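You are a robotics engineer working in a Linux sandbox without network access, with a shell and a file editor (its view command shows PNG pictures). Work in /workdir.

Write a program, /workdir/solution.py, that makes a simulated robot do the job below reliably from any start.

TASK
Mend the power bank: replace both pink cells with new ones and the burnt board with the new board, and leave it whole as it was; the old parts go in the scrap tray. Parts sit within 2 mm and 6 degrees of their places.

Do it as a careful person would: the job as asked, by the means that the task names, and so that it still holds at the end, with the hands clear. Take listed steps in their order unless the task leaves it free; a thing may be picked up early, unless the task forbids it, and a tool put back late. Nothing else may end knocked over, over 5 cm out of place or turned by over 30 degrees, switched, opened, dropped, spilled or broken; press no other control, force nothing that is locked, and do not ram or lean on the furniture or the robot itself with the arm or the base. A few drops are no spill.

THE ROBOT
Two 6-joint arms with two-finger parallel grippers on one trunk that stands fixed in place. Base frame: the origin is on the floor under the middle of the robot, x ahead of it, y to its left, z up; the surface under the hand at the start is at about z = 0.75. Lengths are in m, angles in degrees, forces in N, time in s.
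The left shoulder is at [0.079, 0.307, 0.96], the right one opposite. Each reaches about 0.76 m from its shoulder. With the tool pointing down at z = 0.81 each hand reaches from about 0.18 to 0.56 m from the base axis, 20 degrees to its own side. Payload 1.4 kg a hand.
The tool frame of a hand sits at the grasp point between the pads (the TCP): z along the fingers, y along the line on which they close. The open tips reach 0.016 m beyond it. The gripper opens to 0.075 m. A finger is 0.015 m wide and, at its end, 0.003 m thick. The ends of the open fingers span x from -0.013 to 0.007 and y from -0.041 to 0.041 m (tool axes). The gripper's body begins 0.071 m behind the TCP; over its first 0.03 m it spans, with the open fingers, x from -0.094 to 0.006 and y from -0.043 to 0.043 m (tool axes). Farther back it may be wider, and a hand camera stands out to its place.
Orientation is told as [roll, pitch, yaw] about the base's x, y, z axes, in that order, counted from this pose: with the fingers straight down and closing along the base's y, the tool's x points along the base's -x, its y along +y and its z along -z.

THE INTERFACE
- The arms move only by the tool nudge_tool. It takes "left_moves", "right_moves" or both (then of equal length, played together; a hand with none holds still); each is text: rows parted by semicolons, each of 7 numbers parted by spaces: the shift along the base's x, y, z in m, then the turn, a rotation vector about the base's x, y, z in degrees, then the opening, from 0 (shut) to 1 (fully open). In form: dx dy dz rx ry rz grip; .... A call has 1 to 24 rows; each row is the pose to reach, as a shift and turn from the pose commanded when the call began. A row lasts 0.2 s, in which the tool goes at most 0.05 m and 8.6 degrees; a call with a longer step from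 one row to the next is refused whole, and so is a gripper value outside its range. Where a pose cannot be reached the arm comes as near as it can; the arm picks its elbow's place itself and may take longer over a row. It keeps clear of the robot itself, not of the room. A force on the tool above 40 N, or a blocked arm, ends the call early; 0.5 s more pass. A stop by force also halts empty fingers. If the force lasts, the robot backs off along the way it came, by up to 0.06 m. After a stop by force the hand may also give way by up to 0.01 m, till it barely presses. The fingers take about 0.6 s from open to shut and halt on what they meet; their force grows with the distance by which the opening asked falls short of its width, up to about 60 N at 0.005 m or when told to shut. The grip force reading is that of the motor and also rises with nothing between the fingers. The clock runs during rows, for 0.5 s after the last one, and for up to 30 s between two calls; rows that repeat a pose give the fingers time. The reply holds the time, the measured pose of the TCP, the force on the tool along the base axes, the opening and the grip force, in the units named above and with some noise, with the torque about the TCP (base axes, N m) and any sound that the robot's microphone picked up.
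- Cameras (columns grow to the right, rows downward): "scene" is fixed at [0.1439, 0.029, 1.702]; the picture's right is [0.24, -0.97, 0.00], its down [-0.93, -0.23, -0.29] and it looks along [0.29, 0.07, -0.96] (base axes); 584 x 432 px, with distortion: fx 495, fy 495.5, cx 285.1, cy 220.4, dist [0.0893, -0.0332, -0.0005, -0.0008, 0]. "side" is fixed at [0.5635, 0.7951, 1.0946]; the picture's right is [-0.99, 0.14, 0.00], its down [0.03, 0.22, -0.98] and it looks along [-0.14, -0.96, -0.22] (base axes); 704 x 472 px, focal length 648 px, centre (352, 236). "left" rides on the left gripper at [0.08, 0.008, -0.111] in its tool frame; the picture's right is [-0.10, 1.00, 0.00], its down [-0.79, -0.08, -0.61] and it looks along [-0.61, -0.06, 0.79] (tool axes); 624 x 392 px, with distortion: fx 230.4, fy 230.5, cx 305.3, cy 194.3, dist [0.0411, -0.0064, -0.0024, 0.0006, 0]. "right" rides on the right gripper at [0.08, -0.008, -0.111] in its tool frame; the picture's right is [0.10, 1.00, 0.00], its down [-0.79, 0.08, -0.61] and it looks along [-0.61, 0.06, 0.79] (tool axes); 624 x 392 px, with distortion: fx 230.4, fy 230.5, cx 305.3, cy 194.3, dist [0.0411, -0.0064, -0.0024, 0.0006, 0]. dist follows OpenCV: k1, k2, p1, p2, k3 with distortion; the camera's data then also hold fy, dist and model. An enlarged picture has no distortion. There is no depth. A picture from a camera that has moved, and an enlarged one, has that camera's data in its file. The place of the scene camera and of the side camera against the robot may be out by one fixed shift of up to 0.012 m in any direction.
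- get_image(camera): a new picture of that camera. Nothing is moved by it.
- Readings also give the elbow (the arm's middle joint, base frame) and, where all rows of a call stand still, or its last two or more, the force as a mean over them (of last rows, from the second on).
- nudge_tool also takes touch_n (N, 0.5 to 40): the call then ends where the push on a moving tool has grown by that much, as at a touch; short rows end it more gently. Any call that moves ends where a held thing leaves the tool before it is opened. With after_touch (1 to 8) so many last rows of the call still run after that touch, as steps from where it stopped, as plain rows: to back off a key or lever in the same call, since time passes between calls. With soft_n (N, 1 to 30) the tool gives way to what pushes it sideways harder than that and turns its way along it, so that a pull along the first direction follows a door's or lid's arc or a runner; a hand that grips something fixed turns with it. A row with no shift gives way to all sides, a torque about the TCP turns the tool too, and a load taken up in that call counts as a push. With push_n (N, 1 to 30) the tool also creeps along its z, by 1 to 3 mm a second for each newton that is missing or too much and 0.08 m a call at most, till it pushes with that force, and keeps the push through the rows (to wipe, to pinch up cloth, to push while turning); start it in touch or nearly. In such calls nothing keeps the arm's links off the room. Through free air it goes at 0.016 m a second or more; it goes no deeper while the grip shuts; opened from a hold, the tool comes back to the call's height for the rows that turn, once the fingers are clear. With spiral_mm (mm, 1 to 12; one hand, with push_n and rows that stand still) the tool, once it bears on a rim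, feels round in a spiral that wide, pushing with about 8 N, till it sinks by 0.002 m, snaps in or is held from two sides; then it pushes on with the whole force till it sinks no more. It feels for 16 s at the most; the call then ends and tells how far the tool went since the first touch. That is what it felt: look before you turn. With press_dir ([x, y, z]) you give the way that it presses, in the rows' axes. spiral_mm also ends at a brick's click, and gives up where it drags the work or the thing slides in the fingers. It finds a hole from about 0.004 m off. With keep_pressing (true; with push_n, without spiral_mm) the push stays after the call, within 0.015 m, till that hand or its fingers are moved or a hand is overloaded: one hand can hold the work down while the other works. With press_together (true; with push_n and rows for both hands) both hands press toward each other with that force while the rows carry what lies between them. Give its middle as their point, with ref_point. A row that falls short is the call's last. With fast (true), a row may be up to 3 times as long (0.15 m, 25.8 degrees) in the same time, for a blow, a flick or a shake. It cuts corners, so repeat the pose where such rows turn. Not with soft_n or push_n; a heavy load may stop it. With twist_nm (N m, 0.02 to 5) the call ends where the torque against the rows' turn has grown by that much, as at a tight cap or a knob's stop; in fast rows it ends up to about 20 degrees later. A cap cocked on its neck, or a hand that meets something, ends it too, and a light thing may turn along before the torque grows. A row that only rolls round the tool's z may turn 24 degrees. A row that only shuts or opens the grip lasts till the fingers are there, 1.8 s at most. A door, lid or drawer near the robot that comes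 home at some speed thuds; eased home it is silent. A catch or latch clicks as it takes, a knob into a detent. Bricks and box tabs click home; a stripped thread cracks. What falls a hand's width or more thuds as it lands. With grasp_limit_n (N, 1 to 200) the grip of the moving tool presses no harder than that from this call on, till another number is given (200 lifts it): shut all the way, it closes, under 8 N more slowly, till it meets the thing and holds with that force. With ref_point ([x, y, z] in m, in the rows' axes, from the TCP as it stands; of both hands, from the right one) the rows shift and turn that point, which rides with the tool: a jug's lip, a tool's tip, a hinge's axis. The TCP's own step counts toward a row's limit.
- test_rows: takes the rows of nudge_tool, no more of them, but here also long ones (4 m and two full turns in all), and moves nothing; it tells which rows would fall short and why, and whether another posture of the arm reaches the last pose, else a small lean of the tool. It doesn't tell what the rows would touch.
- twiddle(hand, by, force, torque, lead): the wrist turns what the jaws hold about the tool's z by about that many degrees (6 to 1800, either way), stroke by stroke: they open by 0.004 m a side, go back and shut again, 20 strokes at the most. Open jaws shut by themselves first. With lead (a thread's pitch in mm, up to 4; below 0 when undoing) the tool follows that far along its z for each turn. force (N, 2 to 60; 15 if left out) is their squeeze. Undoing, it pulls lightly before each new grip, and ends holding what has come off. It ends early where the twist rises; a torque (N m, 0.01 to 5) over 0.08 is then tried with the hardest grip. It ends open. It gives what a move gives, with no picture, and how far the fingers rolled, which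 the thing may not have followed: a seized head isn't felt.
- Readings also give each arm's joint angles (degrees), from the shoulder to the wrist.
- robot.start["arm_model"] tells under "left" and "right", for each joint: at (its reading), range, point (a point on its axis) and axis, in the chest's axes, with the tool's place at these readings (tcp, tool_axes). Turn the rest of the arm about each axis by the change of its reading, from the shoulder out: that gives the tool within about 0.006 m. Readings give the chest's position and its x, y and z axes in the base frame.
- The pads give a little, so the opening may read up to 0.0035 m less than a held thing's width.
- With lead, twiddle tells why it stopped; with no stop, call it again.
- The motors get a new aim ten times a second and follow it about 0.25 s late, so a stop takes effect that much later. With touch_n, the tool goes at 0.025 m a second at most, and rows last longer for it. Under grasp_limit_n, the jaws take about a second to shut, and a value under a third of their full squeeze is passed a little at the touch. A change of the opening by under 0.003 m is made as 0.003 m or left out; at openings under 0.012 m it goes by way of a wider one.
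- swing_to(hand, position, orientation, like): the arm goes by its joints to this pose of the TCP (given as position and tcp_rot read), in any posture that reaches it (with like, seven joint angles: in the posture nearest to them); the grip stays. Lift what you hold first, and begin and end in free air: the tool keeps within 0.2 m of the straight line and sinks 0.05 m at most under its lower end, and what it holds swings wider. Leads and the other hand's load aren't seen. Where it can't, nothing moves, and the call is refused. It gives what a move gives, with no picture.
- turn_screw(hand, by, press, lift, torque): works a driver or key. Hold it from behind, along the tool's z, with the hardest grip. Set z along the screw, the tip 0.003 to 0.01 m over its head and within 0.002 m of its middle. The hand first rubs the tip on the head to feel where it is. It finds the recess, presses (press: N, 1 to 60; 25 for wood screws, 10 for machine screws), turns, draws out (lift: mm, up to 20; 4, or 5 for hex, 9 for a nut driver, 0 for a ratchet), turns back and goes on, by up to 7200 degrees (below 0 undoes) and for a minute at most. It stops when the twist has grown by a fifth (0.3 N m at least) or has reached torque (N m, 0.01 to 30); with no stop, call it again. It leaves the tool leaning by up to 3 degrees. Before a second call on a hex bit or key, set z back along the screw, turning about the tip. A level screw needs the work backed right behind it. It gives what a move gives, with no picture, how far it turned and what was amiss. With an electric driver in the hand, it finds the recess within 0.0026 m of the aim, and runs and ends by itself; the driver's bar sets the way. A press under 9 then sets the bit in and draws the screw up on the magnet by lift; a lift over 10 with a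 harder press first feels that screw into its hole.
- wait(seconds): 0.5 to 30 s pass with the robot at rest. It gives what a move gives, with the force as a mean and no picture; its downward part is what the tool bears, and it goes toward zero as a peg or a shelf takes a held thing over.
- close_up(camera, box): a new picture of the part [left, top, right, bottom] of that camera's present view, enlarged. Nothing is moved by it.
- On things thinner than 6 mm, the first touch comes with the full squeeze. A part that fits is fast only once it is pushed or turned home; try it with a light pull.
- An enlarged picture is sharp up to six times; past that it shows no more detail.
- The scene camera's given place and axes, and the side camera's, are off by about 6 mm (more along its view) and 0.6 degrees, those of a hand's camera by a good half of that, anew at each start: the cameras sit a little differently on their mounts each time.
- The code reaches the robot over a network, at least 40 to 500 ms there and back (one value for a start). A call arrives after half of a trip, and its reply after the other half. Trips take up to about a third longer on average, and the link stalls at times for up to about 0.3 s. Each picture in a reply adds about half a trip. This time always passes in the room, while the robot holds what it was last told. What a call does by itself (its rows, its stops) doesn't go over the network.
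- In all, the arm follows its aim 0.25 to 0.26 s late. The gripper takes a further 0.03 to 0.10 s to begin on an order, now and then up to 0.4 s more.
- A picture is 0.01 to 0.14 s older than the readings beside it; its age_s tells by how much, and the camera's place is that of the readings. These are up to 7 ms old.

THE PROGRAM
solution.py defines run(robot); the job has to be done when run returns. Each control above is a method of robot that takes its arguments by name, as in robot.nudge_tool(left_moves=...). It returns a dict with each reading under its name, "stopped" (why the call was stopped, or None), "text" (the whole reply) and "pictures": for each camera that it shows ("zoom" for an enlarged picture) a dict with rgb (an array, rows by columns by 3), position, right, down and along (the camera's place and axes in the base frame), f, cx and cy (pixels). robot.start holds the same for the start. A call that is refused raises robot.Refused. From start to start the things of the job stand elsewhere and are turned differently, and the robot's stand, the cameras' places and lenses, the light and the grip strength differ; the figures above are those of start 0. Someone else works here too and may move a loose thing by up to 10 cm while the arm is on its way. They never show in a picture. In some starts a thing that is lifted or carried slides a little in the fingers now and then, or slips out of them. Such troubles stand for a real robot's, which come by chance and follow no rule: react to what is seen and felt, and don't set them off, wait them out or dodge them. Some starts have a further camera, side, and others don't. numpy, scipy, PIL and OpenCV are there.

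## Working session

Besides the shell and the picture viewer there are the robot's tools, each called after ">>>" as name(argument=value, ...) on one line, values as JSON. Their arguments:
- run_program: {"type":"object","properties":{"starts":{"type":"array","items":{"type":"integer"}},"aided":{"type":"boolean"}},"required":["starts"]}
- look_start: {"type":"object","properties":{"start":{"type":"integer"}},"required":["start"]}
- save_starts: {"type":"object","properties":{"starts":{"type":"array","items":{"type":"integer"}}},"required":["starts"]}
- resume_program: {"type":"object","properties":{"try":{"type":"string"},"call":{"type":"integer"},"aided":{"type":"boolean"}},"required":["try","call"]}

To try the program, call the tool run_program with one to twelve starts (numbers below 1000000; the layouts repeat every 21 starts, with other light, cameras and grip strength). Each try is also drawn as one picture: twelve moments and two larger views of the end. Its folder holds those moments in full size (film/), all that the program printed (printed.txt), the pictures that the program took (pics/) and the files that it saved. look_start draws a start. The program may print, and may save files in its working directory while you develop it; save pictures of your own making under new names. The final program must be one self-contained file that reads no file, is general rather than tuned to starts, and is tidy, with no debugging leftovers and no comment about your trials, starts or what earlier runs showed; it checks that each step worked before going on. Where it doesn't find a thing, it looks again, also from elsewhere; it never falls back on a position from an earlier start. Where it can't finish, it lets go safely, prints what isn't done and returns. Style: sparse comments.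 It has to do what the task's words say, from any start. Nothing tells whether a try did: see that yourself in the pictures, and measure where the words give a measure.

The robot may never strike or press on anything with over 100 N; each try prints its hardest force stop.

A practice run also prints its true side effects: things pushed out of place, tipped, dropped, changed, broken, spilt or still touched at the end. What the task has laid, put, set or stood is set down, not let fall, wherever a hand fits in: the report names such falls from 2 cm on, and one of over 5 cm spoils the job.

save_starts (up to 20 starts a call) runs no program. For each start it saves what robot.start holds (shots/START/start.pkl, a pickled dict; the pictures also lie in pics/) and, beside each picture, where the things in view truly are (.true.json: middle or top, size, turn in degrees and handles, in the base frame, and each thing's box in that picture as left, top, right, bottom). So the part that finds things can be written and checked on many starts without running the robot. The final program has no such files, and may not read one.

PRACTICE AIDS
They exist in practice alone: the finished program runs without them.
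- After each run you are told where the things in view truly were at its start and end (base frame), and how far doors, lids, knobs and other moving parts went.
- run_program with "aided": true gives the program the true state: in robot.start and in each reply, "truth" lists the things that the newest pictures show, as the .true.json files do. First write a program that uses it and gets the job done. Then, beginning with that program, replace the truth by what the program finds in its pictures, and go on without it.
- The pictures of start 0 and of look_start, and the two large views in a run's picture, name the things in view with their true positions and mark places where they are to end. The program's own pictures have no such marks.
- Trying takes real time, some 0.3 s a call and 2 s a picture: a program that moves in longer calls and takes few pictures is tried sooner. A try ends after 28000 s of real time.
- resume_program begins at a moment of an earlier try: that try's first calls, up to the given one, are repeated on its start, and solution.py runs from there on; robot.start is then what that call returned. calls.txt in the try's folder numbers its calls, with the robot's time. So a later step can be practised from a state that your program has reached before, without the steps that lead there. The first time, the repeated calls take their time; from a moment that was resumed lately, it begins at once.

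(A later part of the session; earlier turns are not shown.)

```bash
cd /workdir && cat src/f_sight.py
```

```text
# ---------------------------------------------------------------- keeping track of things

def column_gap(level, rise):
    """Distance to an upright body, from the signed distances to its outline and to its top."""
    return np.hypot(np.maximum(level, 0), np.maximum(rise, 0)) + np.minimum(np.maximum(level, rise), 0)


def outline_gap(P, T, low, high):
    """Level signed distance to a box that lies about flat at T."""
    d = np.abs((P[..., :2] - T[:2, 3]) @ turn(2, yaw_of(T))[:2, :2] - (low + high)[:2] / 2) - (high - low)[:2] / 2
    return column_gap(d[..., 0], d[..., 1])


def footprint(shape, margin=0.0):
    """Points over a shape's plan, with a margin on the sides where the fingers go."""
    low, high = shape.low - (0, margin, 0), shape.high + (0, margin, 0)
    xs, ys = (np.linspace(low[i], high[i], 2 + int((high[i] - low[i]) / 0.017)) for i in (0, 1))
    return np.array([(x, y, 0) for x in xs for y in ys])


def spill(view, shape, T):
    """How much of a shape's hue goes on beyond its sides, as it does round a part of something larger."""
    P = grid(*np.c_[shape.low - 0.016, shape.high + 0.016][:2], 0.0, 3 * MM).reshape(-1, 3)
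    P = P[outline_gap(P, np.eye(4), shape.low, shape.high) > 6 * MM]
    return hue_at(view, shape.paint[0][0], apply(T, np.array([P, P + shape.high * UP]))).min(0).mean()


def convincing(view, shape, found, paint):
    """Whether a fit is the thing itself, whole in the view."""
    return (found.merit >= 0.5 and found.count >= 25 and paint > max(0.3, 1.05 - found.merit)
            and view.shows(apply(found.T, shape.corners), -4).all()
            and not (shape is TRAY and spill(view, shape, found.T) > 0.06))


def innovation(found, T, prior, noise):
    """What the picture alone says of the step from T to the fitted pose, and how far that can be trusted."""
    covariance = np.linalg.inv(found.info + spread(500, 500, 500, 500))
    miss = covariance @ (found.info + prior) @ gap(found.T, T)
    return miss, covariance * max(1, found.count / 15) + np.diag(noise ** 2)


def lies_otherwise(view, shape, found, hidden):
    """Whether a picture that matches only fairly shows the lid end for end, or the clip on another of its faces."""
    def refit(other, T, yaw):
        return fit(view, other, T @ turn(2, yaw), spread(10, 6, 5, 10), hidden, 9 * MM, 10)

    if shape is LID and found.merit < 0.86:
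        back = refit(LID, found.T, 180)
        return back.merit > max(found.merit, refit(LID, back.T, 180).merit) + 0.06
    return shape in CLIPS and found.merit < 0.8 and any(refit(other, found.T, yaw).merit > found.merit + 0.1
                                                        for other in CLIPS if other is not shape for yaw in (0, 180))


class Thing:
    """Something on the bench: loose, in a hand, or riding on a base (seated in the case, or in the tray)."""

    def __init__(self, name, kind, shape):
        self.name, self.kind, self.shape = name, kind, shape
        self.rest = TABLE + {"cell": 9 * MM, "board": 6 * MM}.get(kind, 0)
        self.lost, self.width = True, 0.0
        self.stuck = self.balked = 0
        self.base = self.offset = self.seat = self.arm = self.before_camera = self.as_taken = None

    @property
    def in_hand(self):
        return self.arm.mount @ self.before_camera

    def freed(self):
        if self.arm:
            self.arm.load = None
        self.base = self.seat = self.arm = None
        self.lost = False

    def taken(self, arm, in_hand):
        self.freed()
        self.arm, arm.load, self.width = arm, self, arm.width
        self.before_camera = self.as_taken = inv(arm.mount) @ in_hand

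    def rides(self, base, offset, seat=None):
        self.freed()
        self.base, self.offset, self.seat = base, offset, seat


class Sight:
    def __init__(self, robot):
        self.link, self.estimate = Link(robot), Estimate()
        self.arms = {hand: Arm(self.link, self.estimate, hand) for hand in HANDS}
        self.case = Thing("power bank", "case", CASE)
        self.things = []
        self.lenses = {}
        for camera in ("scene",) + HANDS:
            picture = (robot.start.get("pictures") or {}).get(camera)
            if picture is None:
                picture = self.link.call("get_image", camera=camera)["pictures"][camera]
            lens = View(picture)
            if camera in HANDS:
                lens.T = inv(self.arms[camera].reading) @ lens.T
            self.lenses[camera] = lens
        self.estimate.set("scene", self.lenses["scene"].T, sigmas(7, 10, 0.7, 0.7))

    def where(self, thing):
        if thing.arm:
            return thing.arm.T @ thing.in_hand
        if thing.base:
            return self.where(thing.base) @ thing.offset
        return self.estimate.value[thing]

    def note(self, thing, T, sigma):
        """The thing now lies loose at about T."""
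        thing.freed()
        self.estimate.set(thing, T, sigma)
        if thing not in self.things:
            self.things.append(thing)

    def shape_of(self, thing):
        if thing is not self.case:
            return thing.shape
        seated = [t for t in self.things if t.seat]
        shown = [t for t in seated if t.seat == "lid"] or seated
        return CASE.joined([(t.shape, SEATS[t.seat]) for t in shown])

    def on_case(self, thing, T):
        """Whether a loose part at T has fallen onto the case."""
        if thing is self.case or thing.kind == "tray" or self.case not in self.things:
            return False
        return outline_gap(apply(T, footprint(thing.shape)), self.where(self.case), CASE.low, CASE.high).min() < -6 * MM

    def place(self, view):
        """Correct the pose that a picture gives for its camera, by the latest knowledge."""
        lens, arm = self.lenses[view.camera].T, self.arms.get(view.camera)
        if arm:
            view.T = arm.tool(ik(arm.hand, view.given @ inv(lens)) + arm.error) @ arm.mount @ lens
        else:
            view.T = self.estimate.value["scene"] @ inv(lens) @ view.given
        return view

    def lens(self, camera):
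        """The view of a camera as it stands; it holds no new picture."""
        view, arm = copy.copy(self.lenses[camera]), self.arms.get(camera)
        view.T = arm.T @ arm.mount @ view.T if arm else self.estimate.value["scene"]
        return view

    def snap(self, camera, points=None, margin=0.01):
        """A new picture from a camera at rest, enlarged to the given points."""
        def take():
            if points is None:
                return View(self.link.call("get_image", camera=camera)["pictures"][camera], camera)
            box = self.frame(camera, points, margin)
            return View(self.link.call("close_up", camera=camera, box=box)["pictures"]["zoom"], camera)

        view = take()
        arm, lens = self.arms.get(camera), self.lenses[camera]
        if arm and norm(apply(arm.reading, lens.eye) - view.eye) > 0.9 * MM:
            arm.rest()
            view = take()
            lens.T = inv(arm.reading) @ view.T
        return self.place(view)

    def frame(self, camera, points, margin):
        lens = self.lens(camera)
        u = lens.project(points)
        scale = lens.f[0] / norm(np.mean(points, 0) - lens.eye)
        low, high = np.maximum(u.min(0) - margin * scale, 0), np.minimum(u.max(0) + margin * scale, lens.size)
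        half = lens.size * np.clip(((high - low) / lens.size).max(), max(1 / 6, 0.18 * MM * scale), 1) / 2
        middle = np.clip((low + high) / 2, half, lens.size - half)
        return [int(v) for v in np.r_[middle - half, middle + half]]

    def blockers(self, thing, T):
        solids = []
        for arm in self.arms.values():
            solids += finger_shape(round(arm.width)).at(arm.T, 1.0 * MM)
        for other in self.things:
            if other is not thing and not (other.base or other).lost and not (other.seat and thing is self.case):
                there = self.where(other)
                if norm(there[:3, 3] - T[:3, 3]) < 0.16:
                    margin = 0.8 if other.arm else 0 if other.seat or other is self.case else 4
                    solids += other.shape.at(there, MM * margin)
        return solids

    def errors(self, camera, thing):
        """How the filter's unknowns move a thing against the camera."""
        p = self.where(thing)[:3, 3]
        if camera == "scene":
            return {thing: np.eye(6), "scene": -lever(p - self.estimate.value["scene"][:3, 3])}
        arm = self.arms[camera]
        T = arm.T
        A = lever(p - T[:3, 3])
        joints = -A @ jacobian(camera, arm.q) * DEG
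        return {thing: np.eye(6), (camera, "zero"): joints + arm.discount * DEG, (camera, "play"): joints,
                (camera, "foot"): -np.eye(6), (camera, "mount"): -A @ np.kron(np.eye(2), T[:3, :3])}

    def doubt(self, camera, thing):
        return math.sqrt(self.estimate.doubt(self.errors(camera, thing))[:3, :3].trace())

    def measure(self, view, thing, stray=0.2):
        """Fit a loose thing, which may have strayed by so many mm, and tell the filter; True if it was seen."""
        T = self.where(thing)
        self.estimate.fade(thing, np.ones(6), sigmas(stray, 0, 0, stray * 0.7))
        shape, hidden = self.shape_of(thing), self.blockers(thing, T)
        best = None
        for extra, depth in ((1.0, 0.0), (6.0, 12 * MM)):
            doubt = 2 * self.estimate.doubt(self.errors(view.camera, thing))
            doubt += np.diag(sigmas(extra, 1, 0.4, extra) ** 2)
            prior = np.linalg.inv(doubt)
            found = fit(view, shape, T, prior, hidden, reach=min(0.035, 1.7 * math.sqrt(doubt[:3, :3].trace()) + MM),
                        swing=min(15.0, 2 * math.sqrt(doubt[5, 5]) / DEG + 1), depth=depth)
            least = best[0].merit + 0.08 if best else 0.5 + 0.15 * ramp(apart(found.T, T), 0.01, 0.02)
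            if found.count >= 25 and found.merit >= least:
                best = found, prior
                if found.merit >= (0.62 if math.sqrt(doubt[2, 2]) < 4 * MM else 0.8):
                    break
        if best is None or lies_otherwise(view, shape, best[0], hidden):
            return False
        self.learn(view, thing, *best)
        return True

    def learn(self, view, thing, found, prior):
        T = self.where(thing)
        parts = self.errors(view.camera, thing)
        ray = T[:3, 3] - view.eye
        far = norm(ray)
        miss, noise = innovation(found, T, prior, sigmas(0.1 + 0.6 * far, 0.15 + 1.5 * far, 0.4, 0.1))
        noise[:3, :3] += np.outer(ray, ray) * (0.012 * far) ** 2
        step = gap(found.T, T)
        shift, swing = norm(step[:3]) / MM, norm(step[3:]) / DEG + 0.3
        arm = {}
        if view.camera in HANDS:
            arm = {(view.camera, "zero"): Arm.ZERO / 2, (view.camera, "foot"): sigmas(2, 2, 0, 0)}
        # A surprise is put down to the thing having slid, else to the arm, else to the thing having tipped.
        for doubts in ({}, {thing: sigmas(shift, 0, 0, swing)}, {thing: sigmas(2, 3, 2, 1), **arm},
                       {thing: sigmas(shift, shift / 2, swing, swing), **arm}):
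            extra = sum(parts[key] * sigma ** 2 @ parts[key].T for key, sigma in doubts.items())
            if miss @ np.linalg.solve(self.estimate.doubt(parts) + extra + noise, miss) < (22 if doubts else 14):
                break
        for key, sigma in doubts.items():
            self.estimate.fade(key, np.ones(6), sigma)
        self.estimate.update(parts, miss, noise)
        self.place(view)

    def look(self, camera, thing, stray=0.2):
        """Measure a thing, and what the camera's hand holds, in a new picture."""
        T = self.where(thing)
        points = apply(T, self.shape_of(thing).corners)
        load = self.arms[camera].load if camera in HANDS else None
        if load and norm(self.where(load)[:3, 3] - T[:3, 3]) < 0.08:
            points = np.vstack([points, apply(self.where(load), load.shape.corners)])
        else:
            load = None
        view = self.snap(camera, points, 0.006 + 2 * self.doubt(camera, thing) + 2 * stray * MM)
        if load:
            self.measure_held(view, load)
        return self.measure(view, thing, stray)

    def measure_held(self, view, thing):
        """Fit a thing between the fingers, where it may have slid; True if it was seen there."""
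        tool = thing.arm.T
        T = tool @ thing.arm.mount @ thing.as_taken
        axes = np.kron(np.eye(2), tool[:3, :3])

        def looseness(slide, pitch):
            return axes * np.square([slide * MM, 0.8 * MM, slide * MM, 1.5 * DEG, pitch * DEG, 1.5 * DEG]) @ axes.T

        def trial(doubt, reach):
            prior = np.linalg.inv(doubt)
            found = fit(view, self.shape_of(thing), T, prior, self.blockers(thing, T), reach=reach, swing=2)
            return found.merit * (found.count >= 20), *innovation(found, T, prior, sigmas(0.15, 0.15, 0.4, 0.2))

        firm, slid, unturned = looseness(1.2, 0.8), looseness(5.0, 8.0), looseness(3.0, 0.2)
        merit, miss, noise = trial(3 * firm, 3.5 * MM)
        if merit < 0.55:
            merit, miss, noise = trial(slid, 12 * MM)
        if merit < 0.55:
            return False
        if abs(miss[3:] @ tool[:3, 1]) > 2.5 * DEG:
            # A turn between the pads is believed only if it matches clearly better than none.
            plain = trial(unturned, 3.5 * MM)
            if plain[0] > merit - 0.1:
                merit, miss, noise = plain
        doubt = firm if miss @ np.linalg.solve(firm + noise, miss) < 14 else slid
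        thing.before_camera = inv(tool @ thing.arm.mount) @ nudged(T, doubt @ np.linalg.solve(doubt + noise, miss))
        if doubt is slid:
            thing.as_taken = thing.before_camera
        return True

    def see_fingers(self, arm):
        """Find how the hand's camera sits, from the outline of the fingers."""
        key = arm.hand, "mount"
        shape = finger_shape(round(arm.width, 1))
        view = self.snap(arm.hand, apply(arm.T, [(0.004, y, z) for y in (-0.05, 0.05) for z in (0.016, -0.03)]))
        view.T = inv(arm.T) @ view.T
        doubt = self.estimate.doubt({key: np.eye(6)})
        prior = np.linalg.inv(doubt + np.diag(sigmas(0.3, 0.3, 0.1, 0.1) ** 2))
        outline = Shape(shape.parts, shape.solids[-1:])
        found = fit(view, outline, np.eye(4), prior, reach=2.5 * math.sqrt(doubt[1, 1]) + 2 * MM, swing=0)
        if found.share < 0.6:
            return False
        self.estimate.update({key: -np.eye(6)}, *innovation(found, np.eye(4), prior, sigmas(0.2, 0.2, 0.3, 0.3)))
        return True

    def overview(self, camera):
        """A whole picture, with the tone that the mat has in it."""
        view = self.snap(camera)
        P = grid((0.22, 0.7), (-0.32, 0.36), TABLE, 6 * MM).reshape(-1, 3)
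        keep = view.shows(P)
        for arm in self.arms.values():
            for solid in finger_shape(round(arm.width)).at(arm.T, 3 * MM):
                keep &= ~solid.hides(view.eye, P)
        view.mat = usual_tone(tones(view.sample(view.project(P[keep] if keep.sum() > 50 else P)[None], 1.0))[0])
        return view

    def guesses(self, view, thing, group):
        """The poses to try for a thing seen at these level ones, each with whether it rests on another thing."""
        def raised(T, way):
            return shifted(T, way * unit(view.eye - T[:3, 3]))

        perched = self.on_case(thing, group[0])
        guesses = [(raised(T, 0.01 * (perched and not thing.base)), perched) for T in group]
        rims = [outline_gap(apply(group[0], footprint(thing.shape)), self.where(t), t.shape.low, t.shape.high)
                for t in self.things if t.kind in ("case", "tray")]
        if thing.kind == "cell" and any(np.abs(gaps).min() < 8 * MM for gaps in rims):
            guesses += [(raised(T, 0.02) @ turn(1, pitch), True) for T in group for pitch in (30, -30)]
        return guesses

    def spot(self, view, thing, window):
        """Search a window of an overview for a thing and make sure of it close up; True if it was found."""
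        shapes = CLIPS if thing.kind == "clip" else [self.shape_of(thing)]
        doubles = [self.where(t) for t in self.things
                   if t is not thing and not t.lost and (t.shape is thing.shape or t.kind == "clip" and not t.seat)]
        heading = self.where(thing)[:3, 0] if thing in self.things else np.zeros(3)
        lie = np.array({"cell": (3, 2), "board": (6, 2), "clip": (2, 2), "lid": (1.5, 1)}.get(thing.kind, (0.3, 0.2)))

        def fresh(T):
            return all(norm((T - double)[:2, 3]) > 0.014 for double in doubles)

        def trial(zoom, shape, T, perched):
            height, tilt = lie + 5 * perched
            prior = spread(10, height + 4, tilt + (1 if view.camera == "scene" else 3), 10)
            found = fit(zoom, shape, T, prior, self.blockers(thing, T), 9 * MM, 10, 0.01 * (perched or shape is LID))
            paint = painted(zoom, shape, found.T)
            likely = 0.02 * (T[:3, 0] @ heading) + 0.08 * (shape is CLIP) - 0.1 * (tilt_of(T) > 1)
            return found.merit + 0.4 * paint + likely, found, paint, shape, T, prior, sigmas(40, height, tilt, 15)

        level = self.where(thing)[2, 3] if thing.base else thing.rest
        starts = list(filter(fresh, candidates(view, shapes[0], level, window)))
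        for _ in range(6 if thing.kind == "tray" else 4):
            if not starts:
                break
            lead = starts[0]
            group = [T for T in starts if apart(T, lead) < 0.025][:2] + [lead @ F for F in reversals(shapes[0])]
            starts = [T for T in starts if apart(T, lead) >= 0.025]
            guesses = self.guesses(view, thing, group)
            zoom = self.snap(view.camera, np.vstack([apply(T, shapes[0].corners) for T, _ in guesses]), 0.015)
            zoom.mat = view.mat
            trials = [trial(zoom, shape, *guess) for shape in shapes for guess in guesses]
            _, found, paint, shape, T, prior, sigma = max(trials, key=lambda t: t[0])
            if fresh(found.T) and convincing(view, shape, found, paint):
                if thing.kind == "clip":
                    thing.shape = shape
                self.note(thing, T, sigma)
                self.learn(zoom, thing, found, prior)
                self.place(view)
                return True
        return False
```

```bash
cd /workdir && cat src/g_room.py
```

```text
# ---------------------------------------------------------------- room to move

BENCH, STEP = ((0.1, 0.9), (-0.64, 0.64)), 4 * MM
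MAT, WHITE, OTHER, UNSEEN = range(4)
CHEST = block((-150, 172), (-400, 400), (800, 898))
# Balls that fill the hand: x, y, z, radius and the gap each likes to keep, in mm. A finger's y counts from its pad.
FINGER = np.array([(-1, 1.5, 12, 4, 5), (-1, 2.5, 3, 5.5, 5), (-12, 2.5, 4, 5.5, 5), (-2, 3.5, -10, 7, 6),
                   (-23, 3.5, -8, 7, 6), (-5, 6, -26, 10, 8), (-33, 6, -22, 10, 8), (-8, 10, -44, 13, 12),
                   (-45, 10, -36, 13, 12), (-10, 11, -60, 14, 15), (-45, 11, -58, 14, 15), (-78, 11, -56, 14, 15)])
PALM = np.array([(x, y, -84, 21, 20) for x in (-76, -44, -12) for y in (-30, 0, 30)]
                + [(-40, 0, -120, 32, 20), (-44, 0, -166, 45, 20), (20, 0, -105, 18, 20), (52, 0, -110, 18, 20),
                   (90, 0, -119, 25, 20)])


def balls(arm, q, opening):
    """Centres, radii and wanted gaps of the balls that fill an arm, for each posture."""
    T, places, axes = links(arm.hand, q)
    finger = FINGER + (0, opening / 2, 0, 0, 0)
    own = np.vstack([finger, finger * (1, -1, 1, 1, 1), PALM]) * MM
    wrist = [places[..., 4, :] + side * 0.05 * axes[..., 4, :] for side in (1, -1)]
    limbs = [places[..., i, :] * (1 - t) + places[..., i + 1, :] * t for i in (1, 2) for t in (0.4, 0.6, 0.8, 1.0)]
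    centres = np.concatenate([apply(T, own[:, :3]), np.stack(wrist + limbs, -2)], -2) + arm.offset
    return centres, np.r_[own[:, 3], [0.035] * 2, [0.045] * 8], np.r_[own[:, 4], [0.02] * 10]


def squeeze(gaps, wanted):
    """Cost of the tightest gap: 0 with room to spare, 4 at a touch, and 2 more for each mm of overlap."""
    return (4 * ramp(gaps / wanted, 1, 0) ** 2 + 2 * np.maximum(0, -gaps) / MM).max(-1)


def clash(first, second):
    """Cost of nearness for each posture of one arm's balls against each of another's."""
    (A, a, wanted_a), (B, b, wanted_b) = first, second
    square = (A * A).sum(-1)[:, None, :, None] + (B * B).sum(-1)[:, None, :] - 2 * (A[:, None] @ B.transpose(0, 2, 1))
    wanted = wanted_a[:, None] + wanted_b
    gaps = np.sqrt(np.maximum(square, 0)) - a[:, None] - b - ramp(wanted, 0.012, 0.04) * 0.016
    return squeeze(gaps.reshape(len(A), len(B), -1), wanted.ravel() * 0.6)


def wide(mask, width):
    """The parts of a mask that are at least so wide."""
    disc = cv2.getStructuringElement(cv2.MORPH_ELLIPSE, (round(width / STEP) | 1,) * 2)
    return cv2.morphologyEx(mask.astype(np.uint8), cv2.MORPH_OPEN, disc) > 0


def signed_gap(mask):
    inside, outside = (cv2.distanceTransform(m.astype(np.uint8), cv2.DIST_L2, 5) for m in (mask, ~mask))
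    return np.clip(outside - inside, -200, 200) * STEP


def hull_of(mask):
    filled = np.zeros(mask.shape, np.uint8)
    return cv2.fillConvexPoly(filled, cv2.convexHull(np.argwhere(mask)[:, ::-1].astype(np.int32)), 1) > 0


def covered(view, corners):
    """The pixels of a view that a convex body covers."""
    mask = np.zeros(view.size[::-1], np.uint8)
    ahead = corners[(corners - view.eye) @ view.T[:3, 2] > 0.01]
    if len(ahead) > 2:
        cv2.fillConvexPoly(mask, cv2.convexHull(np.clip(view.project(ahead), -9000, 9000).round().astype(np.int32)), 1)
    return mask > 0


class Room:
    """The bench as the cameras show it: bare mat, clutter, what lies beyond, and the tall bottle."""

    def __init__(self, sight):
        self.sight = sight
        self.ground = grid(*BENCH, TABLE, STEP)
        self.bare = self.brink = self.bottle = None
        self.charts, self.layers, self.shunned, self.blocked = [], [], [], []

    def chart(self, camera):
        """Take an overview and label what it shows. The scene camera's comes first."""
        view = self.sight.overview(camera)
        r, b, light = np.moveaxis(tones(cv2.GaussianBlur(view.rgb, (0, 0), 1.3)) - view.mat, -1, 0)
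        labels = np.full(r.shape, OTHER, np.uint8)
        labels[HUES["white"](r, b, light) > 0.5] = WHITE
        shade = np.clip(-light, 0, 1)
        labels[(np.hypot(r + 0.02 * shade, b - 0.03 * shade) < 0.075) & (light > -1.1) & (light < 0.45)] = MAT
        for arm in self.sight.arms.values():
            if view.camera == arm.hand:
                for solid in finger_shape(round(arm.width)).at(arm.T)[:-1]:
                    swollen = np.vstack([solid.corners + 4 * MM * d for d in np.r_[np.eye(3), -np.eye(3)]])
                    labels[covered(view, swollen)] = UNSEEN
                continue
            for centre, radius in zip(*balls(arm, arm.q, arm.width)[:2]):
                if view.shows(centre, -200):
                    size = (radius + 0.02) * view.f[0] / ((centre - view.eye) @ view.T[:3, 2])
                    cv2.circle(labels, tuple(int(v) for v in view.project(centre)), int(size), UNSEEN, -1)
        self.charts.append((view, labels))
        return view

    def discount_things(self):
        """Things that are tracked may move, so the charts show bare mat in their places."""
        for (view, labels), (thing, T) in itertools.product(self.charts, self.lying([])):
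            box = block(*np.c_[thing.shape.low / MM - 6, thing.shape.high / MM + (6, 6, 0)])
            labels[covered(self.sight.place(view), apply(T, box.corners)) & (labels != UNSEEN)] = MAT

    def labelled(self, height):
        """For each overview: what it shows behind each place at a height over the bench."""
        P = self.ground + height * UP
        layers = []
        for view, labels in self.charts:
            u = np.clip(self.sight.place(view).project(P).round().astype(int), 0, view.size - 1)
            seen = view.shows(P) & ~CHEST.hides(view.eye, P.reshape(-1, 3)).reshape(P.shape[:2])
            layers.append(np.where(seen, labels[u[..., 1], u[..., 0]], UNSEEN))
        return np.array(layers)

    def refresh(self):
        """Lay the labels onto the bench, by the latest knowledge of the cameras."""
        def open_mat(labels):
            return wide(~wide(labels != MAT, 0.012), 0.028)

        layers = self.labelled(0)
        seen = layers != UNSEEN
        bare = np.array([open_mat(labels) for labels in layers])
        regions, _ = ndimage.label(np.where(seen[0], bare[0], bare.any(0)) | (bare.sum(0) > 2))
        if not regions.any():
            raise Trouble("the bench is not to be seen")
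        mat = regions == 1 + np.bincount(regions.ravel())[1:].argmax()
        bench = hull_of(mat)
        aisle = hull_of(mat | ((self.ground[..., 0] < 0.17) & (np.abs(self.ground[..., 1]) < 0.4)))
        plates = 2 * sum(wide(~wide(labels != WHITE, 0.03), 0.04) for labels in layers) >= seen.sum(0)
        seen_through = sum(wide(labels == MAT, 0.02) for labels in self.labelled(0.055))
        doubtful = ~mat & ~plates & (bench | ~aisle) & (seen_through < 2)
        bulky = ndimage.binary_dilation(wide(doubtful, 0.085), iterations=6, mask=wide(doubtful, 0.03))
        self.layers = [(signed_gap(bench & ~mat & seen.any(0)), 0.006, 0.3), (signed_gap(bulky) - 5 * MM, 0.072, 0.6),
                       (signed_gap(~aisle) + 0.02, 0.17, 0.06)]
        self.bare, self.brink = -signed_gap(mat), -signed_gap(bench)
        votes = sum(ndimage.gaussian_filter(bottle_votes(view, self.ground), 3) for view, _ in self.charts)
        votes = votes * (self.bare < 0.02) * (self.ground[..., 0] > 0.2)
        self.bottle = self.ground.reshape(-1, 3)[votes.argmax()] if votes.max() > 0.15 else None

    def at(self, layer, P):
        index = np.moveaxis((P[..., :2] - self.ground[0, 0, :2]) / STEP, -1, 0)
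        return ndimage.map_coordinates(layer, index, order=1, mode="nearest")

    def lying(self, skip):
        """The things on the bench, with the poses at which they were last known."""
        return [(thing, self.sight.where(thing)) for thing in self.sight.things
                if not (thing.arm or thing.seat or thing in skip)]

    def boxes(self, skip):
        """Pose, corners and top of each box that the things on the bench fill."""
        return [(T, low, high, T[2, 3] + high[2]) for thing, T in self.lying(skip) for low, high in thing.shape.bulk]

    def crowding(self, P, radius, wanted, skip=(), extra=()):
        """Cost of each set of balls against the bench and all that stands on it."""
        bottom = P[..., 2] - radius
        cost = squeeze(bottom - TABLE, np.where(radius > 0.015, wanted, 0.5 * MM))
        cost += squeeze(CHEST.distance(P) - radius, wanted)
        low = (bottom < TABLE + 0.1).reshape(-1, len(radius)).any(0)
        if low.any():
            Q = P[..., low, :]
            reaches = (column_gap(outline_gap(Q, *box), Q[..., 2] - top) for *box, top in [*self.boxes(skip), *extra])
            cost += np.max([0 * cost] + [squeeze(gaps - radius[low], wanted[low]) for gaps in reaches], axis=0)
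        for layer, height, weight in self.layers:
            cost += weight * squeeze(column_gap(self.at(layer, P), P[..., 2] - TABLE - height) - radius, wanted)
        if self.bottle is not None:
            level = np.linalg.norm(P[..., :2] - self.bottle[:2], axis=-1)
            gaps = np.minimum(column_gap(level - 0.055, P[..., 2] - 1.02), column_gap(level - 0.03, P[..., 2] - 1.07))
            cost += 2 * squeeze(gaps - radius, 0.03)
        return cost

    def cost(self, arm, T, opening, skip=(), extra=()):
        """How awkward each of these tool poses is for an arm, leaving the other arm aside."""
        poses = T.reshape(-1, 4, 4)
        q = arm.posture(poses)
        cost = posture_cost(q - arm.error)
        for who, failed in self.shunned:
            unlike = np.linalg.norm((poses - failed) / (0.25, 0.25, 0.25, 0.02), axis=(1, 2))
            cost += 8 * (who is arm) * ramp(unlike, 1.5, 0.5)
        fair = np.flatnonzero(cost < 60)
        for some in np.array_split(fair, 1 + len(fair) // 2000):
            if len(some):
                cost[some] += self.crowding(*balls(arm, q[some], opening), skip, extra)
        return cost.reshape(T.shape[:-2])

    def leaning(self, arm, T, newtons, extra=()):
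        """Cost of bearing down on the case with shut fingers at each of these poses."""
        q = arm.joints_for(T)
        aim = q + bend(arm.hand, q, -newtons * UP)
        P, radius, _ = balls(arm, aim, 0)
        return (self.cost(arm, T, 0, [self.sight.case], extra) + (overshoot(arm.hand, q, aim) / 0.085) ** 4
                + posture_cost(aim) / 4 + squeeze(CHEST.distance(P - arm.offset) - radius, 0.01))

    def berth(self, thing, poses, wanted=0.03):
        """Cost of laying a thing at each of these poses on the mat."""
        P = apply(poses, footprint(thing.shape))
        gaps = self.at(self.bare, P)
        for other, T in self.lying([thing]):
            gaps = np.minimum(gaps, outline_gap(P, T, other.shape.low, other.shape.high))
        suspect = sum(12 * ramp(apart(poses, T), 0.09, 0.05) for T in self.blocked)
        return squeeze(gaps - 6 * MM, wanted) + squeeze(self.at(self.brink, P) - 0.015, 0.05) + suspect

    def way(self, arm, end):
        """The postures along the freest way from where an arm stands to the posture end."""
        start, other = arm.q, next(a for a in self.sight.arms.values() if a is not arm)
        t = np.linspace(0, 1, 25)
        arch = ramp(0.5 - abs(t - 0.5), 0, 0.2)

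        def paths(vias, rise):
            knots = np.array([start, *vias, end])
            spans = np.r_[0, np.cumsum(np.abs(np.diff(knots, axis=0)).max(1) + 5)]
            q = np.stack([np.interp(t * spans[-1], spans, column) for column in knots.T], -1)
            T = fk(arm.hand, q)
            T[:, 2, 3] = np.interp(t * spans[-1], spans, fk(arm.hand, knots)[:, 2, 3]) + rise * arch
            return ik(arm.hand, T)

        def best(options):
            q = np.array([paths(*option) for option in options])
            T = arm.tool(q)
            body = balls(arm, q.reshape(-1, 6), max(arm.width, arm.opening))
            cost = self.crowding(*body) + clash(body, balls(other, other.q[None], other.width))[:, 0]
            cost = cost.reshape(len(q), -1) + 0.4 * posture_cost(q - arm.error)
            total = np.abs(np.diff(q, axis=1)).max(2).sum(1) / 150
            if arm.load:
                P = apply(T @ arm.load.in_hand, arm.load.shape.corners)
                cost += self.crowding(P, np.zeros(P.shape[-2]), np.full(P.shape[-2], 0.015))
                total += 15 * T[..., 2, 3].max(1)
            i = (total + cost.max(1) + 3 * cost.mean(1)).argmin()
            return q[i], cost[i].max() - cost[i, [0, -1]].max(), options[i]

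        high = [np.r_[q[0], PARK[1:5], q[5]] for q in (start, end)]
        direct = [([], rise) for rise in (0, 0.02, 0.05, 0.1)]
        path, excess, option = best(direct + [(high[:1], 0), (high[1:], 0), (high, 0)])
        if excess > 2:
            random = np.random.default_rng(0)
            vias = start + random.uniform(0, 1, (80, 6)) * (end - start) + random.normal(0, 14, (80, 6))
            path, excess, _ = best([option] + [([via], 0) for via in vias])
        if excess > 40:
            raise Trouble("the %s arm has no free way" % arm.hand)
        return path[1:]
```

```bash
cd /workdir && sed -n 1,330p src/i_job.py
```

```text
# ---------------------------------------------------------------- the job

WHOLE = (0.17, 0.76), (-0.38, 0.45)
PATIENCE = 20
LOOKOUTS = np.array([(5, -20, 88, 84, 90, 100), (30, -15, 88, 84, 90, 0), (35, -15, 88, 84, 90, 100)], float)


def around(T, reach):
    return [(v - reach, v + reach) for v in T[:2, 3]]


class Job:
    def __init__(self, robot):
        self.sight = Sight(robot)
        self.room = Room(self.sight)
        self.planner = Planner(self.sight, self.room)
        self.case, self.link, self.arms = self.sight.case, self.sight.link, self.planner.arms
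        self.tray = Thing("scrap tray", "tray", TRAY)
        self.lid, self.clip = Thing("lid", "lid", LID), Thing("cell clip", "clip", CLIP)
        self.old = {seat: Thing("pink cell", "cell", OLD_CELL) for seat in ("left cell", "right cell")}
        self.new = {seat: Thing("new cell", "cell", NEW_CELL) for seat in self.old}
        self.old["board"] = Thing("burnt board", "board", OLD_BOARD)
        self.new["board"] = Thing("new board", "board", NEW_BOARD)
        for seat, part in {"lid": self.lid, "clip": self.clip, **self.old}.items():
            part.rides(self.case, SEATS[seat], seat)
            self.sight.things.append(part)
        self.home = self.station = self.holder = None
        self.attempt = self.watched = self.pulled = None
        self.pushable, self.setbacks = [], 0
        self.finger_views = dict.fromkeys(HANDS, 0)

    # ---- getting about

    def go(self, arm, q):
        arm.glide(list(self.room.way(arm, q) - arm.error))
        if arm.adrift:
            arm.settle()

    def park(self, arm):
        if not arm.load and np.abs(arm.aim - PARK).max() > 3:
            self.go(arm, PARK + arm.error)

    def travel(self, arm, T):
        other = self.planner.other(arm)
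        if other is not self.holder:
            self.park(other)
        self.go(arm, arm.posture(T))

    def study_fingers(self, arm):
        if not arm.load and self.finger_views[arm.hand] < 3:
            self.finger_views[arm.hand] += self.sight.see_fingers(arm)

    # ---- finding things

    def survey(self):
        for arm in self.arms:
            arm.settle()
            self.study_fingers(arm)
            arm.glide([np.r_[arm.joints[0], PARK[1:5], arm.joints[5]]])
        for arm in self.arms:
            arm.opening = 25
            arm.glide([PARK])
            self.study_fingers(arm)
        self.spot_things(self.room.chart("scene"))
        for arm in self.arms:
            self.room.chart(arm.hand)
            arm.glide([LOOKOUTS[0]])
            for thing in (self.case, self.tray):
                if not thing.lost and self.sight.lens(arm.hand).shows(self.sight.where(thing)[:3, 3], 20):
                    self.sight.look(arm.hand, thing)
            self.spot_things(self.room.chart(arm.hand))
            arm.glide([PARK])
        self.room.refresh()
        self.known(self.case, self.tray)
        self.room.discount_things()

    def spot_things(self, view):
        for thing in (self.case, self.tray, *self.new.values()):
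            if thing.lost:
                self.sight.spot(view, thing, WHOLE)

    def viewpoints(self):
        """Cameras to look with, one after another: as they stand, with the arms out of the way, then from elsewhere."""
        yield from (arm.hand for arm in self.arms if arm.T[2, 3] < 1.0)
        for arm in self.arms:
            self.park(arm)
        yield "scene"
        for q, arm in itertools.product(LOOKOUTS, self.arms):
            other = self.planner.other(arm)
            if not arm.load and clash(balls(arm, q[None], OPEN), balls(other, other.q[None], OPEN)) < 1:
                arm.glide([q])
                yield arm.hand
                arm.glide([PARK])

    def find(self, thing):
        windows = [WHOLE]
        if thing in self.sight.things:
            windows.insert(0, around(self.sight.where(thing), 0.16))
        for window in windows:
            for camera in self.viewpoints():
                if self.sight.spot(self.sight.overview(camera), thing, window):
                    return
        raise Trouble("the %s cannot be found" % thing.name)

    def check(self, arm, thing, stray=0.2):
        if not self.sight.look(arm.hand, thing, stray):
            raise Missing(thing)

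    # ---- single steps

    def approach(self, arm, goal, watch):
        """Come to 30 mm over goal(), which follows what the hand's camera learns of the thing watched."""
        self.attempt, self.watched = (arm, goal()), watch
        if arm.load:
            heights = [44, 30] if watch else [30]
        else:
            heights = [110, 60, 30] if self.sight.doubt(arm.hand, watch) > 7 * MM else [60, 30]
        self.travel(arm, arm.above(goal(), heights[0]))
        self.study_fingers(arm)
        for height in heights:
            if height != heights[0]:
                arm.move(arm.above(goal(), height))
            if watch:
                self.check(arm, watch, 3 if height == heights[0] else 0.3)
        if norm(gap(goal(), self.attempt[1])[:3]) > 0.03:
            raise Trouble("the %s has been moved" % watch.name)
        arm.must_reach(goal())

    def descend(self, arm, goal, watch, stops, looks=()):
        """Creep down until the hand bears on something; returns how many mm it is then over goal()."""
        for height in stops:
            arm.creep(arm.above(goal(), height))
            if arm.force[2] < -5.5:
                break
            if height in looks:
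                self.sight.look(arm.hand, watch)
        return gap(arm.T, goal())[2] / MM

    def rise(self, arm, height):
        arm.move(arm.above(arm.T, height))

    def close_on(self, arm, thing, leg):
        """Grip a thing; returns its pose in the tool's frame."""
        watch = thing.base if thing.seat else thing

        def goal():
            return self.sight.where(thing) @ leg.roll @ leg.grasp

        opening, width = gape(thing, yaw_of(leg.roll)), GRIPS[thing.kind][4]
        arm.opening = opening
        self.approach(arm, goal, watch)
        height = self.descend(arm, goal, watch, (23, 17, 11, 7, 4, 2, 0), (17, 7))
        if height > 3 and thing.kind == "cell" and not thing.seat:
            # A fingertip rests on a neighbour of the cell: it may find room closer in.
            arm.relax()
            arm.grip(width + 5)
        for slack in (1.0, 1.0, 1.2, 1.5, 1.8):
            miss = gap(goal(), arm.T) / MM
            if (norm(miss[:2]) > 1.5 * slack or abs(miss[2]) > 1.2 * slack) and arm.force[2] > -5.5:
                arm.creep(goal())
        if gap(arm.T, goal())[2] > 3 * MM:
            raise Trouble("the fingers do not get down beside the %s" % thing.name)
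        arm.grip(0)
        if thing.seat and arm.width > width + 2:
            # A fingertip has caught the wall of the case as well.
            arm.grip(opening)
            self.rise(arm, 2)
            arm.grip(0)
        if not -3 < arm.width - width < 4:
            arm.grip(opening)
            raise Trouble("the fingers missed the %s" % thing.name)
        in_hand = inv(arm.T) @ self.sight.where(thing) @ leg.roll
        return nudged(inv(leg.grasp), gap(in_hand, inv(leg.grasp)) * (1, 0, 1, 0, 1, 0))

    def check_load(self, arm):
        thing = arm.load
        corners = apply(self.sight.where(thing), thing.shape.corners)
        return self.sight.measure_held(self.sight.snap(arm.hand, corners, 0.008), thing)

    def pick_up(self, thing, leg):
        in_hand = self.close_on(leg.arm, thing, leg)
        if thing is self.case:
            self.note_home()
        thing.taken(leg.arm, in_hand)
        self.rise(leg.arm, 30)
        if not self.check_load(leg.arm) and thing is self.case and not self.setbacks:
            self.put_below(leg.arm)
            raise Trouble("the %s slid in the fingers" % thing.name)

    def put_below(self, arm):
        """Lay what a hand holds on whatever is right under it."""
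        height = (arm.T[2, 3] - TABLE) / MM
        floor = shifted(arm.T, -height * MM * UP)
        self.descend(arm, lambda: floor, None, np.arange(height, 0, -5))
        self.release(arm)
        arm.load.freed()
        self.rise(arm, 50)

    def lean_on(self, arm, spot, slack):
        """Rest the shut fingertips on a spot of the case."""
        def goal():
            return self.sight.where(self.case) @ spot

        arm.opening = 0
        self.approach(arm, goal, self.case)
        if self.descend(arm, goal, self.case, (18, 9, 3, -2, -5)) > slack:
            raise Trouble("something is in the way of the fingertips")

    def hold_case(self, arm, hold, newtons):
        self.lean_on(arm, hold, 8)
        self.holder = arm
        arm.press(newtons)
        if abs(gap(arm.T, self.sight.where(self.case) @ hold)[2]) > 0.015:
            raise Trouble("the hand missed the end of the case")

    def let_case_go(self):
        arm, self.holder = self.holder, None
        if arm:
            arm.relax()
            self.rise(arm, 18)
            self.park(arm)

    def empty_seats(self):
        return len(SEATS) - sum(part.seat is not None for part in self.sight.things)

    def pull_out(self, part, leg):
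        arm, holder = leg.arm, self.planner.other(leg.arm)
        self.hold_case(holder, leg.hold, min(HOLD_N[part.kind] + 4 * part.stuck, 26))
        self.pulled = part, part.seat
        in_hand = self.close_on(arm, part, leg)
        start, aim = arm.T, arm.aim
        unsnapped = min(self.link.unsnapped, self.empty_seats())
        for pull in [arm.joints_for(arm.above(arm.tool(aim + arm.error), lift)) for lift in range(8, 81, 8)]:
            arm.glide([pull])
            moved, popped = gap(arm.T, start), self.link.unsnapped > unsnapped
            # A hand that rises with no pop is tipping the case.
            if moved[2] > (0.009 if popped else 0.005) or not popped and norm(moved[:2]) > 0.012:
                break
        if not popped or moved[2] < 0.009 or arm.width < GRIPS[part.kind][4] - 5:
            part.stuck += 1
            self.note_home()
            arm.glide([aim], 0.012)
            self.release(arm, gape(part))
            raise Trouble("the %s did not come loose" % part.name)
        part.taken(arm, in_hand)
        part.stuck = 0
        self.link.unsnapped = max(self.link.unsnapped, self.empty_seats())
        arm.move(arm.above(start, 36))
        self.let_case_go()
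        self.check_load(arm)

    def release(self, arm, opening=None):
        """Open a little with no force on the thing held."""
        arm.relax()
        arm.grip(opening or arm.width + 10)

    def set_down(self, thing, target, base=None):
        arm = thing.arm
        offset = inv(self.sight.where(base)) @ target if base else target

        def goal():
            return (self.sight.where(base) @ offset if base else target) @ inv(thing.in_hand)

        self.approach(arm, goal, base)
        # A second early touch is put down to the thing having slid in the fingers, unless it may be the tray's rim.
        slack = 7 if not thing.balked else 21 if base else 26
        if self.descend(arm, goal, base, (20, 12, 6, 2, -2, -4)) > slack:
            thing.balked += 1
            if not base:
                self.room.blocked.append(target)
            raise Trouble("something is in the way of the %s" % thing.name)
        for _ in range(3):
            height = arm.T[2, 3]
            arm.press(4)
            if arm.T[2, 3] > height - 1.5 * MM:
                break
        else:
            raise Trouble("nothing bears the %s there" % thing.name)
        T = self.sight.where(thing)
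        self.release(arm)
        if base:
            thing.rides(base, inv(self.sight.where(base)) @ T)
        else:
            self.sight.note(thing, flat(*T[:2, 3], target[2, 3], yaw_of(T)), sigmas(2, 0.5, 0.3, 2))
        self.rise(arm, 50)
        if tilt_of(target) > 45:
            thing.lost = True
        elif not base:
            self.check(arm, thing)

    def push_home(self, arm, unsnapped):
        """Press harder and harder until fewer catches than so many are open."""
        for newtons in (6, 12, 18, 25):
            if self.link.unsnapped < unsnapped:
                break
            arm.press(newtons)
        return self.link.unsnapped < unsnapped

    def put_in(self, part, seat):
        arm = part.arm
        for attempt, shift in enumerate((0, 0, -0.8, 0.8)):
            def goal():
                return self.sight.where(self.case) @ shifted(SEATS[seat], (shift * MM, 0, 0)) @ inv(part.in_hand)

            if attempt == 0:
                self.approach(arm, goal, self.case)
            else:
                arm.move(arm.above(goal(), 28))
                self.check(arm, self.case, 1)
            unsnapped = self.link.unsnapped
            height = self.descend(arm, goal, self.case, (24, 19, 14, 10, 7, 4, 1, -2), (19, 10))
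            # A cell sticks between its contacts and would lift the case: if it is not home, it is left to a fingertip.
            if height < 8 and (self.push_home(arm, unsnapped) or part.kind == "cell"):
                break
            arm.relax()
        else:
            raise Trouble("the %s does not snap in" % part.name)
        grasp = inv(part.in_hand)
        self.release(arm)
        part.rides(self.case, SEATS[seat], seat)
        self.pushable += [part, part]
        self.sight.look(arm.hand, self.case, 1)
        for height in (6, 45):
            arm.move(arm.above(self.sight.where(part) @ grasp, height))
        self.check(arm, self.case, 1)

    def push_again(self, part):
        arm, spot = self.planner.push(part)
```

```bash
cd /workdir && cat probe.py; cat t38.py; cat build.sh; wc -l src/*.py
```

```text
_conv = convincing
def probe_conv(view, shape, found, paint):
    j = DEV["job"]; th = DEV["probe"]
    known = [(norm((j.sight.where(t) - found.T)[:2, 3]) * 1e3, t.name) for t in j.sight.things if not t.lost]
    d, name = min(known); same = min([k[0] for k in known if k[1] == th.name] or [999])
    L("PROBE", view.camera, th.name.replace(" ", "_"), "ok" if _conv(view, shape, found, paint) else "no", "%.2f %d %.2f %.2f" % (found.merit, found.count, paint, spill(view, shape, found.T)),
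      "same %.0f" % same, "near %.0f" % d, name.replace(" ", "_"), "f%d" % DEV["n"], *(found.T[:3, 3] * 1e3).round())
    return False
def probe_work(self):
    global convincing
    convincing = probe_conv
    for camera in self.viewpoints():
        view = self.sight.overview(camera)
        for t in (self.tray, self.case, self.lid, self.clip, self.old["left cell"], self.old["board"], self.new["left cell"], self.new["board"]):
            if t in (self.case, self.tray): DEV["probe"] = t; self.sight.spot(view, t, WHOLE); continue
            th = DEV["probe"] = Thing(t.name, t.kind, t.shape)
            was = [(o, o.lost) for o in self.sight.things]
            self.sight.spot(view, th, WHOLE)
    self.undone = lambda: []
Job.work = probe_work
import glob,collections,sys
rows=[]
for lg in sorted(glob.glob('runs/%s_start*/log.txt'%sys.argv[1])):
    for l in open(lg):
        if l.startswith('PROBE'):
            w=l.split(); rows.append(dict(run=lg.split('/')[1][9:],cam=w[1][0],name=w[2],ok=w[3]=='ok',merit=float(w[4]),count=int(w[5]),paint=float(w[6]),spill=float(w[7]),same=float(w[9]),near=float(w[11]),by=w[12],f=w[13],p=w[14:]))
for name in sorted({r['name'] for r in rows}):
    R=[r for r in rows if r['name']==name]
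    true=[r for r in R if r['same']<25]; false=[r for r in R if r['same']>=25]
    print('==',name,len(R),'true',len(true),'ok',sum(r['ok'] for r in true),'false',len(false),'ok',sum(r['ok'] for r in false))
    if name=='scrap_tray': print('  true spill',sorted(r['spill'] for r in true if r['merit']>.5)[-6:],' false spill',sorted((r['spill'],r['merit']) for r in false if r['merit']>.45)[:8])
    false.sort(key=lambda r:-(r['merit']+min(r['paint'],.6)+r['ok']))
    for r in false[:max(3,sum(r['ok'] for r in false)+1)][:14]: print('  ',r['run'],r['cam'],r['ok'],r['merit'],r['count'],r['paint'],r['spill'],r['near'],r['by'],r['f'],*r['p'])
#!/bin/sh
# build.sh final | dev ['python line']
cd /workdir
case $1 in
final) cat src/*.py > solution.py;;
dev) cat src/*.py devhook.py > solution.py; echo "$2" >> solution.py;;
esac
python3 -c "import ast;ast.parse(open('solution.py').read())"
python3 -m pyflakes solution.py 2>/dev/null | head
   157 src/a_geom.py
   313 src/b_arm.py
   317 src/c_vision.py
   107 src/d_shapes.py
   103 src/e_colour.py
   365 src/f_sight.py
   237 src/g_room.py
   271 src/h_plan.py
   545 src/i_job.py
  2415 total
```

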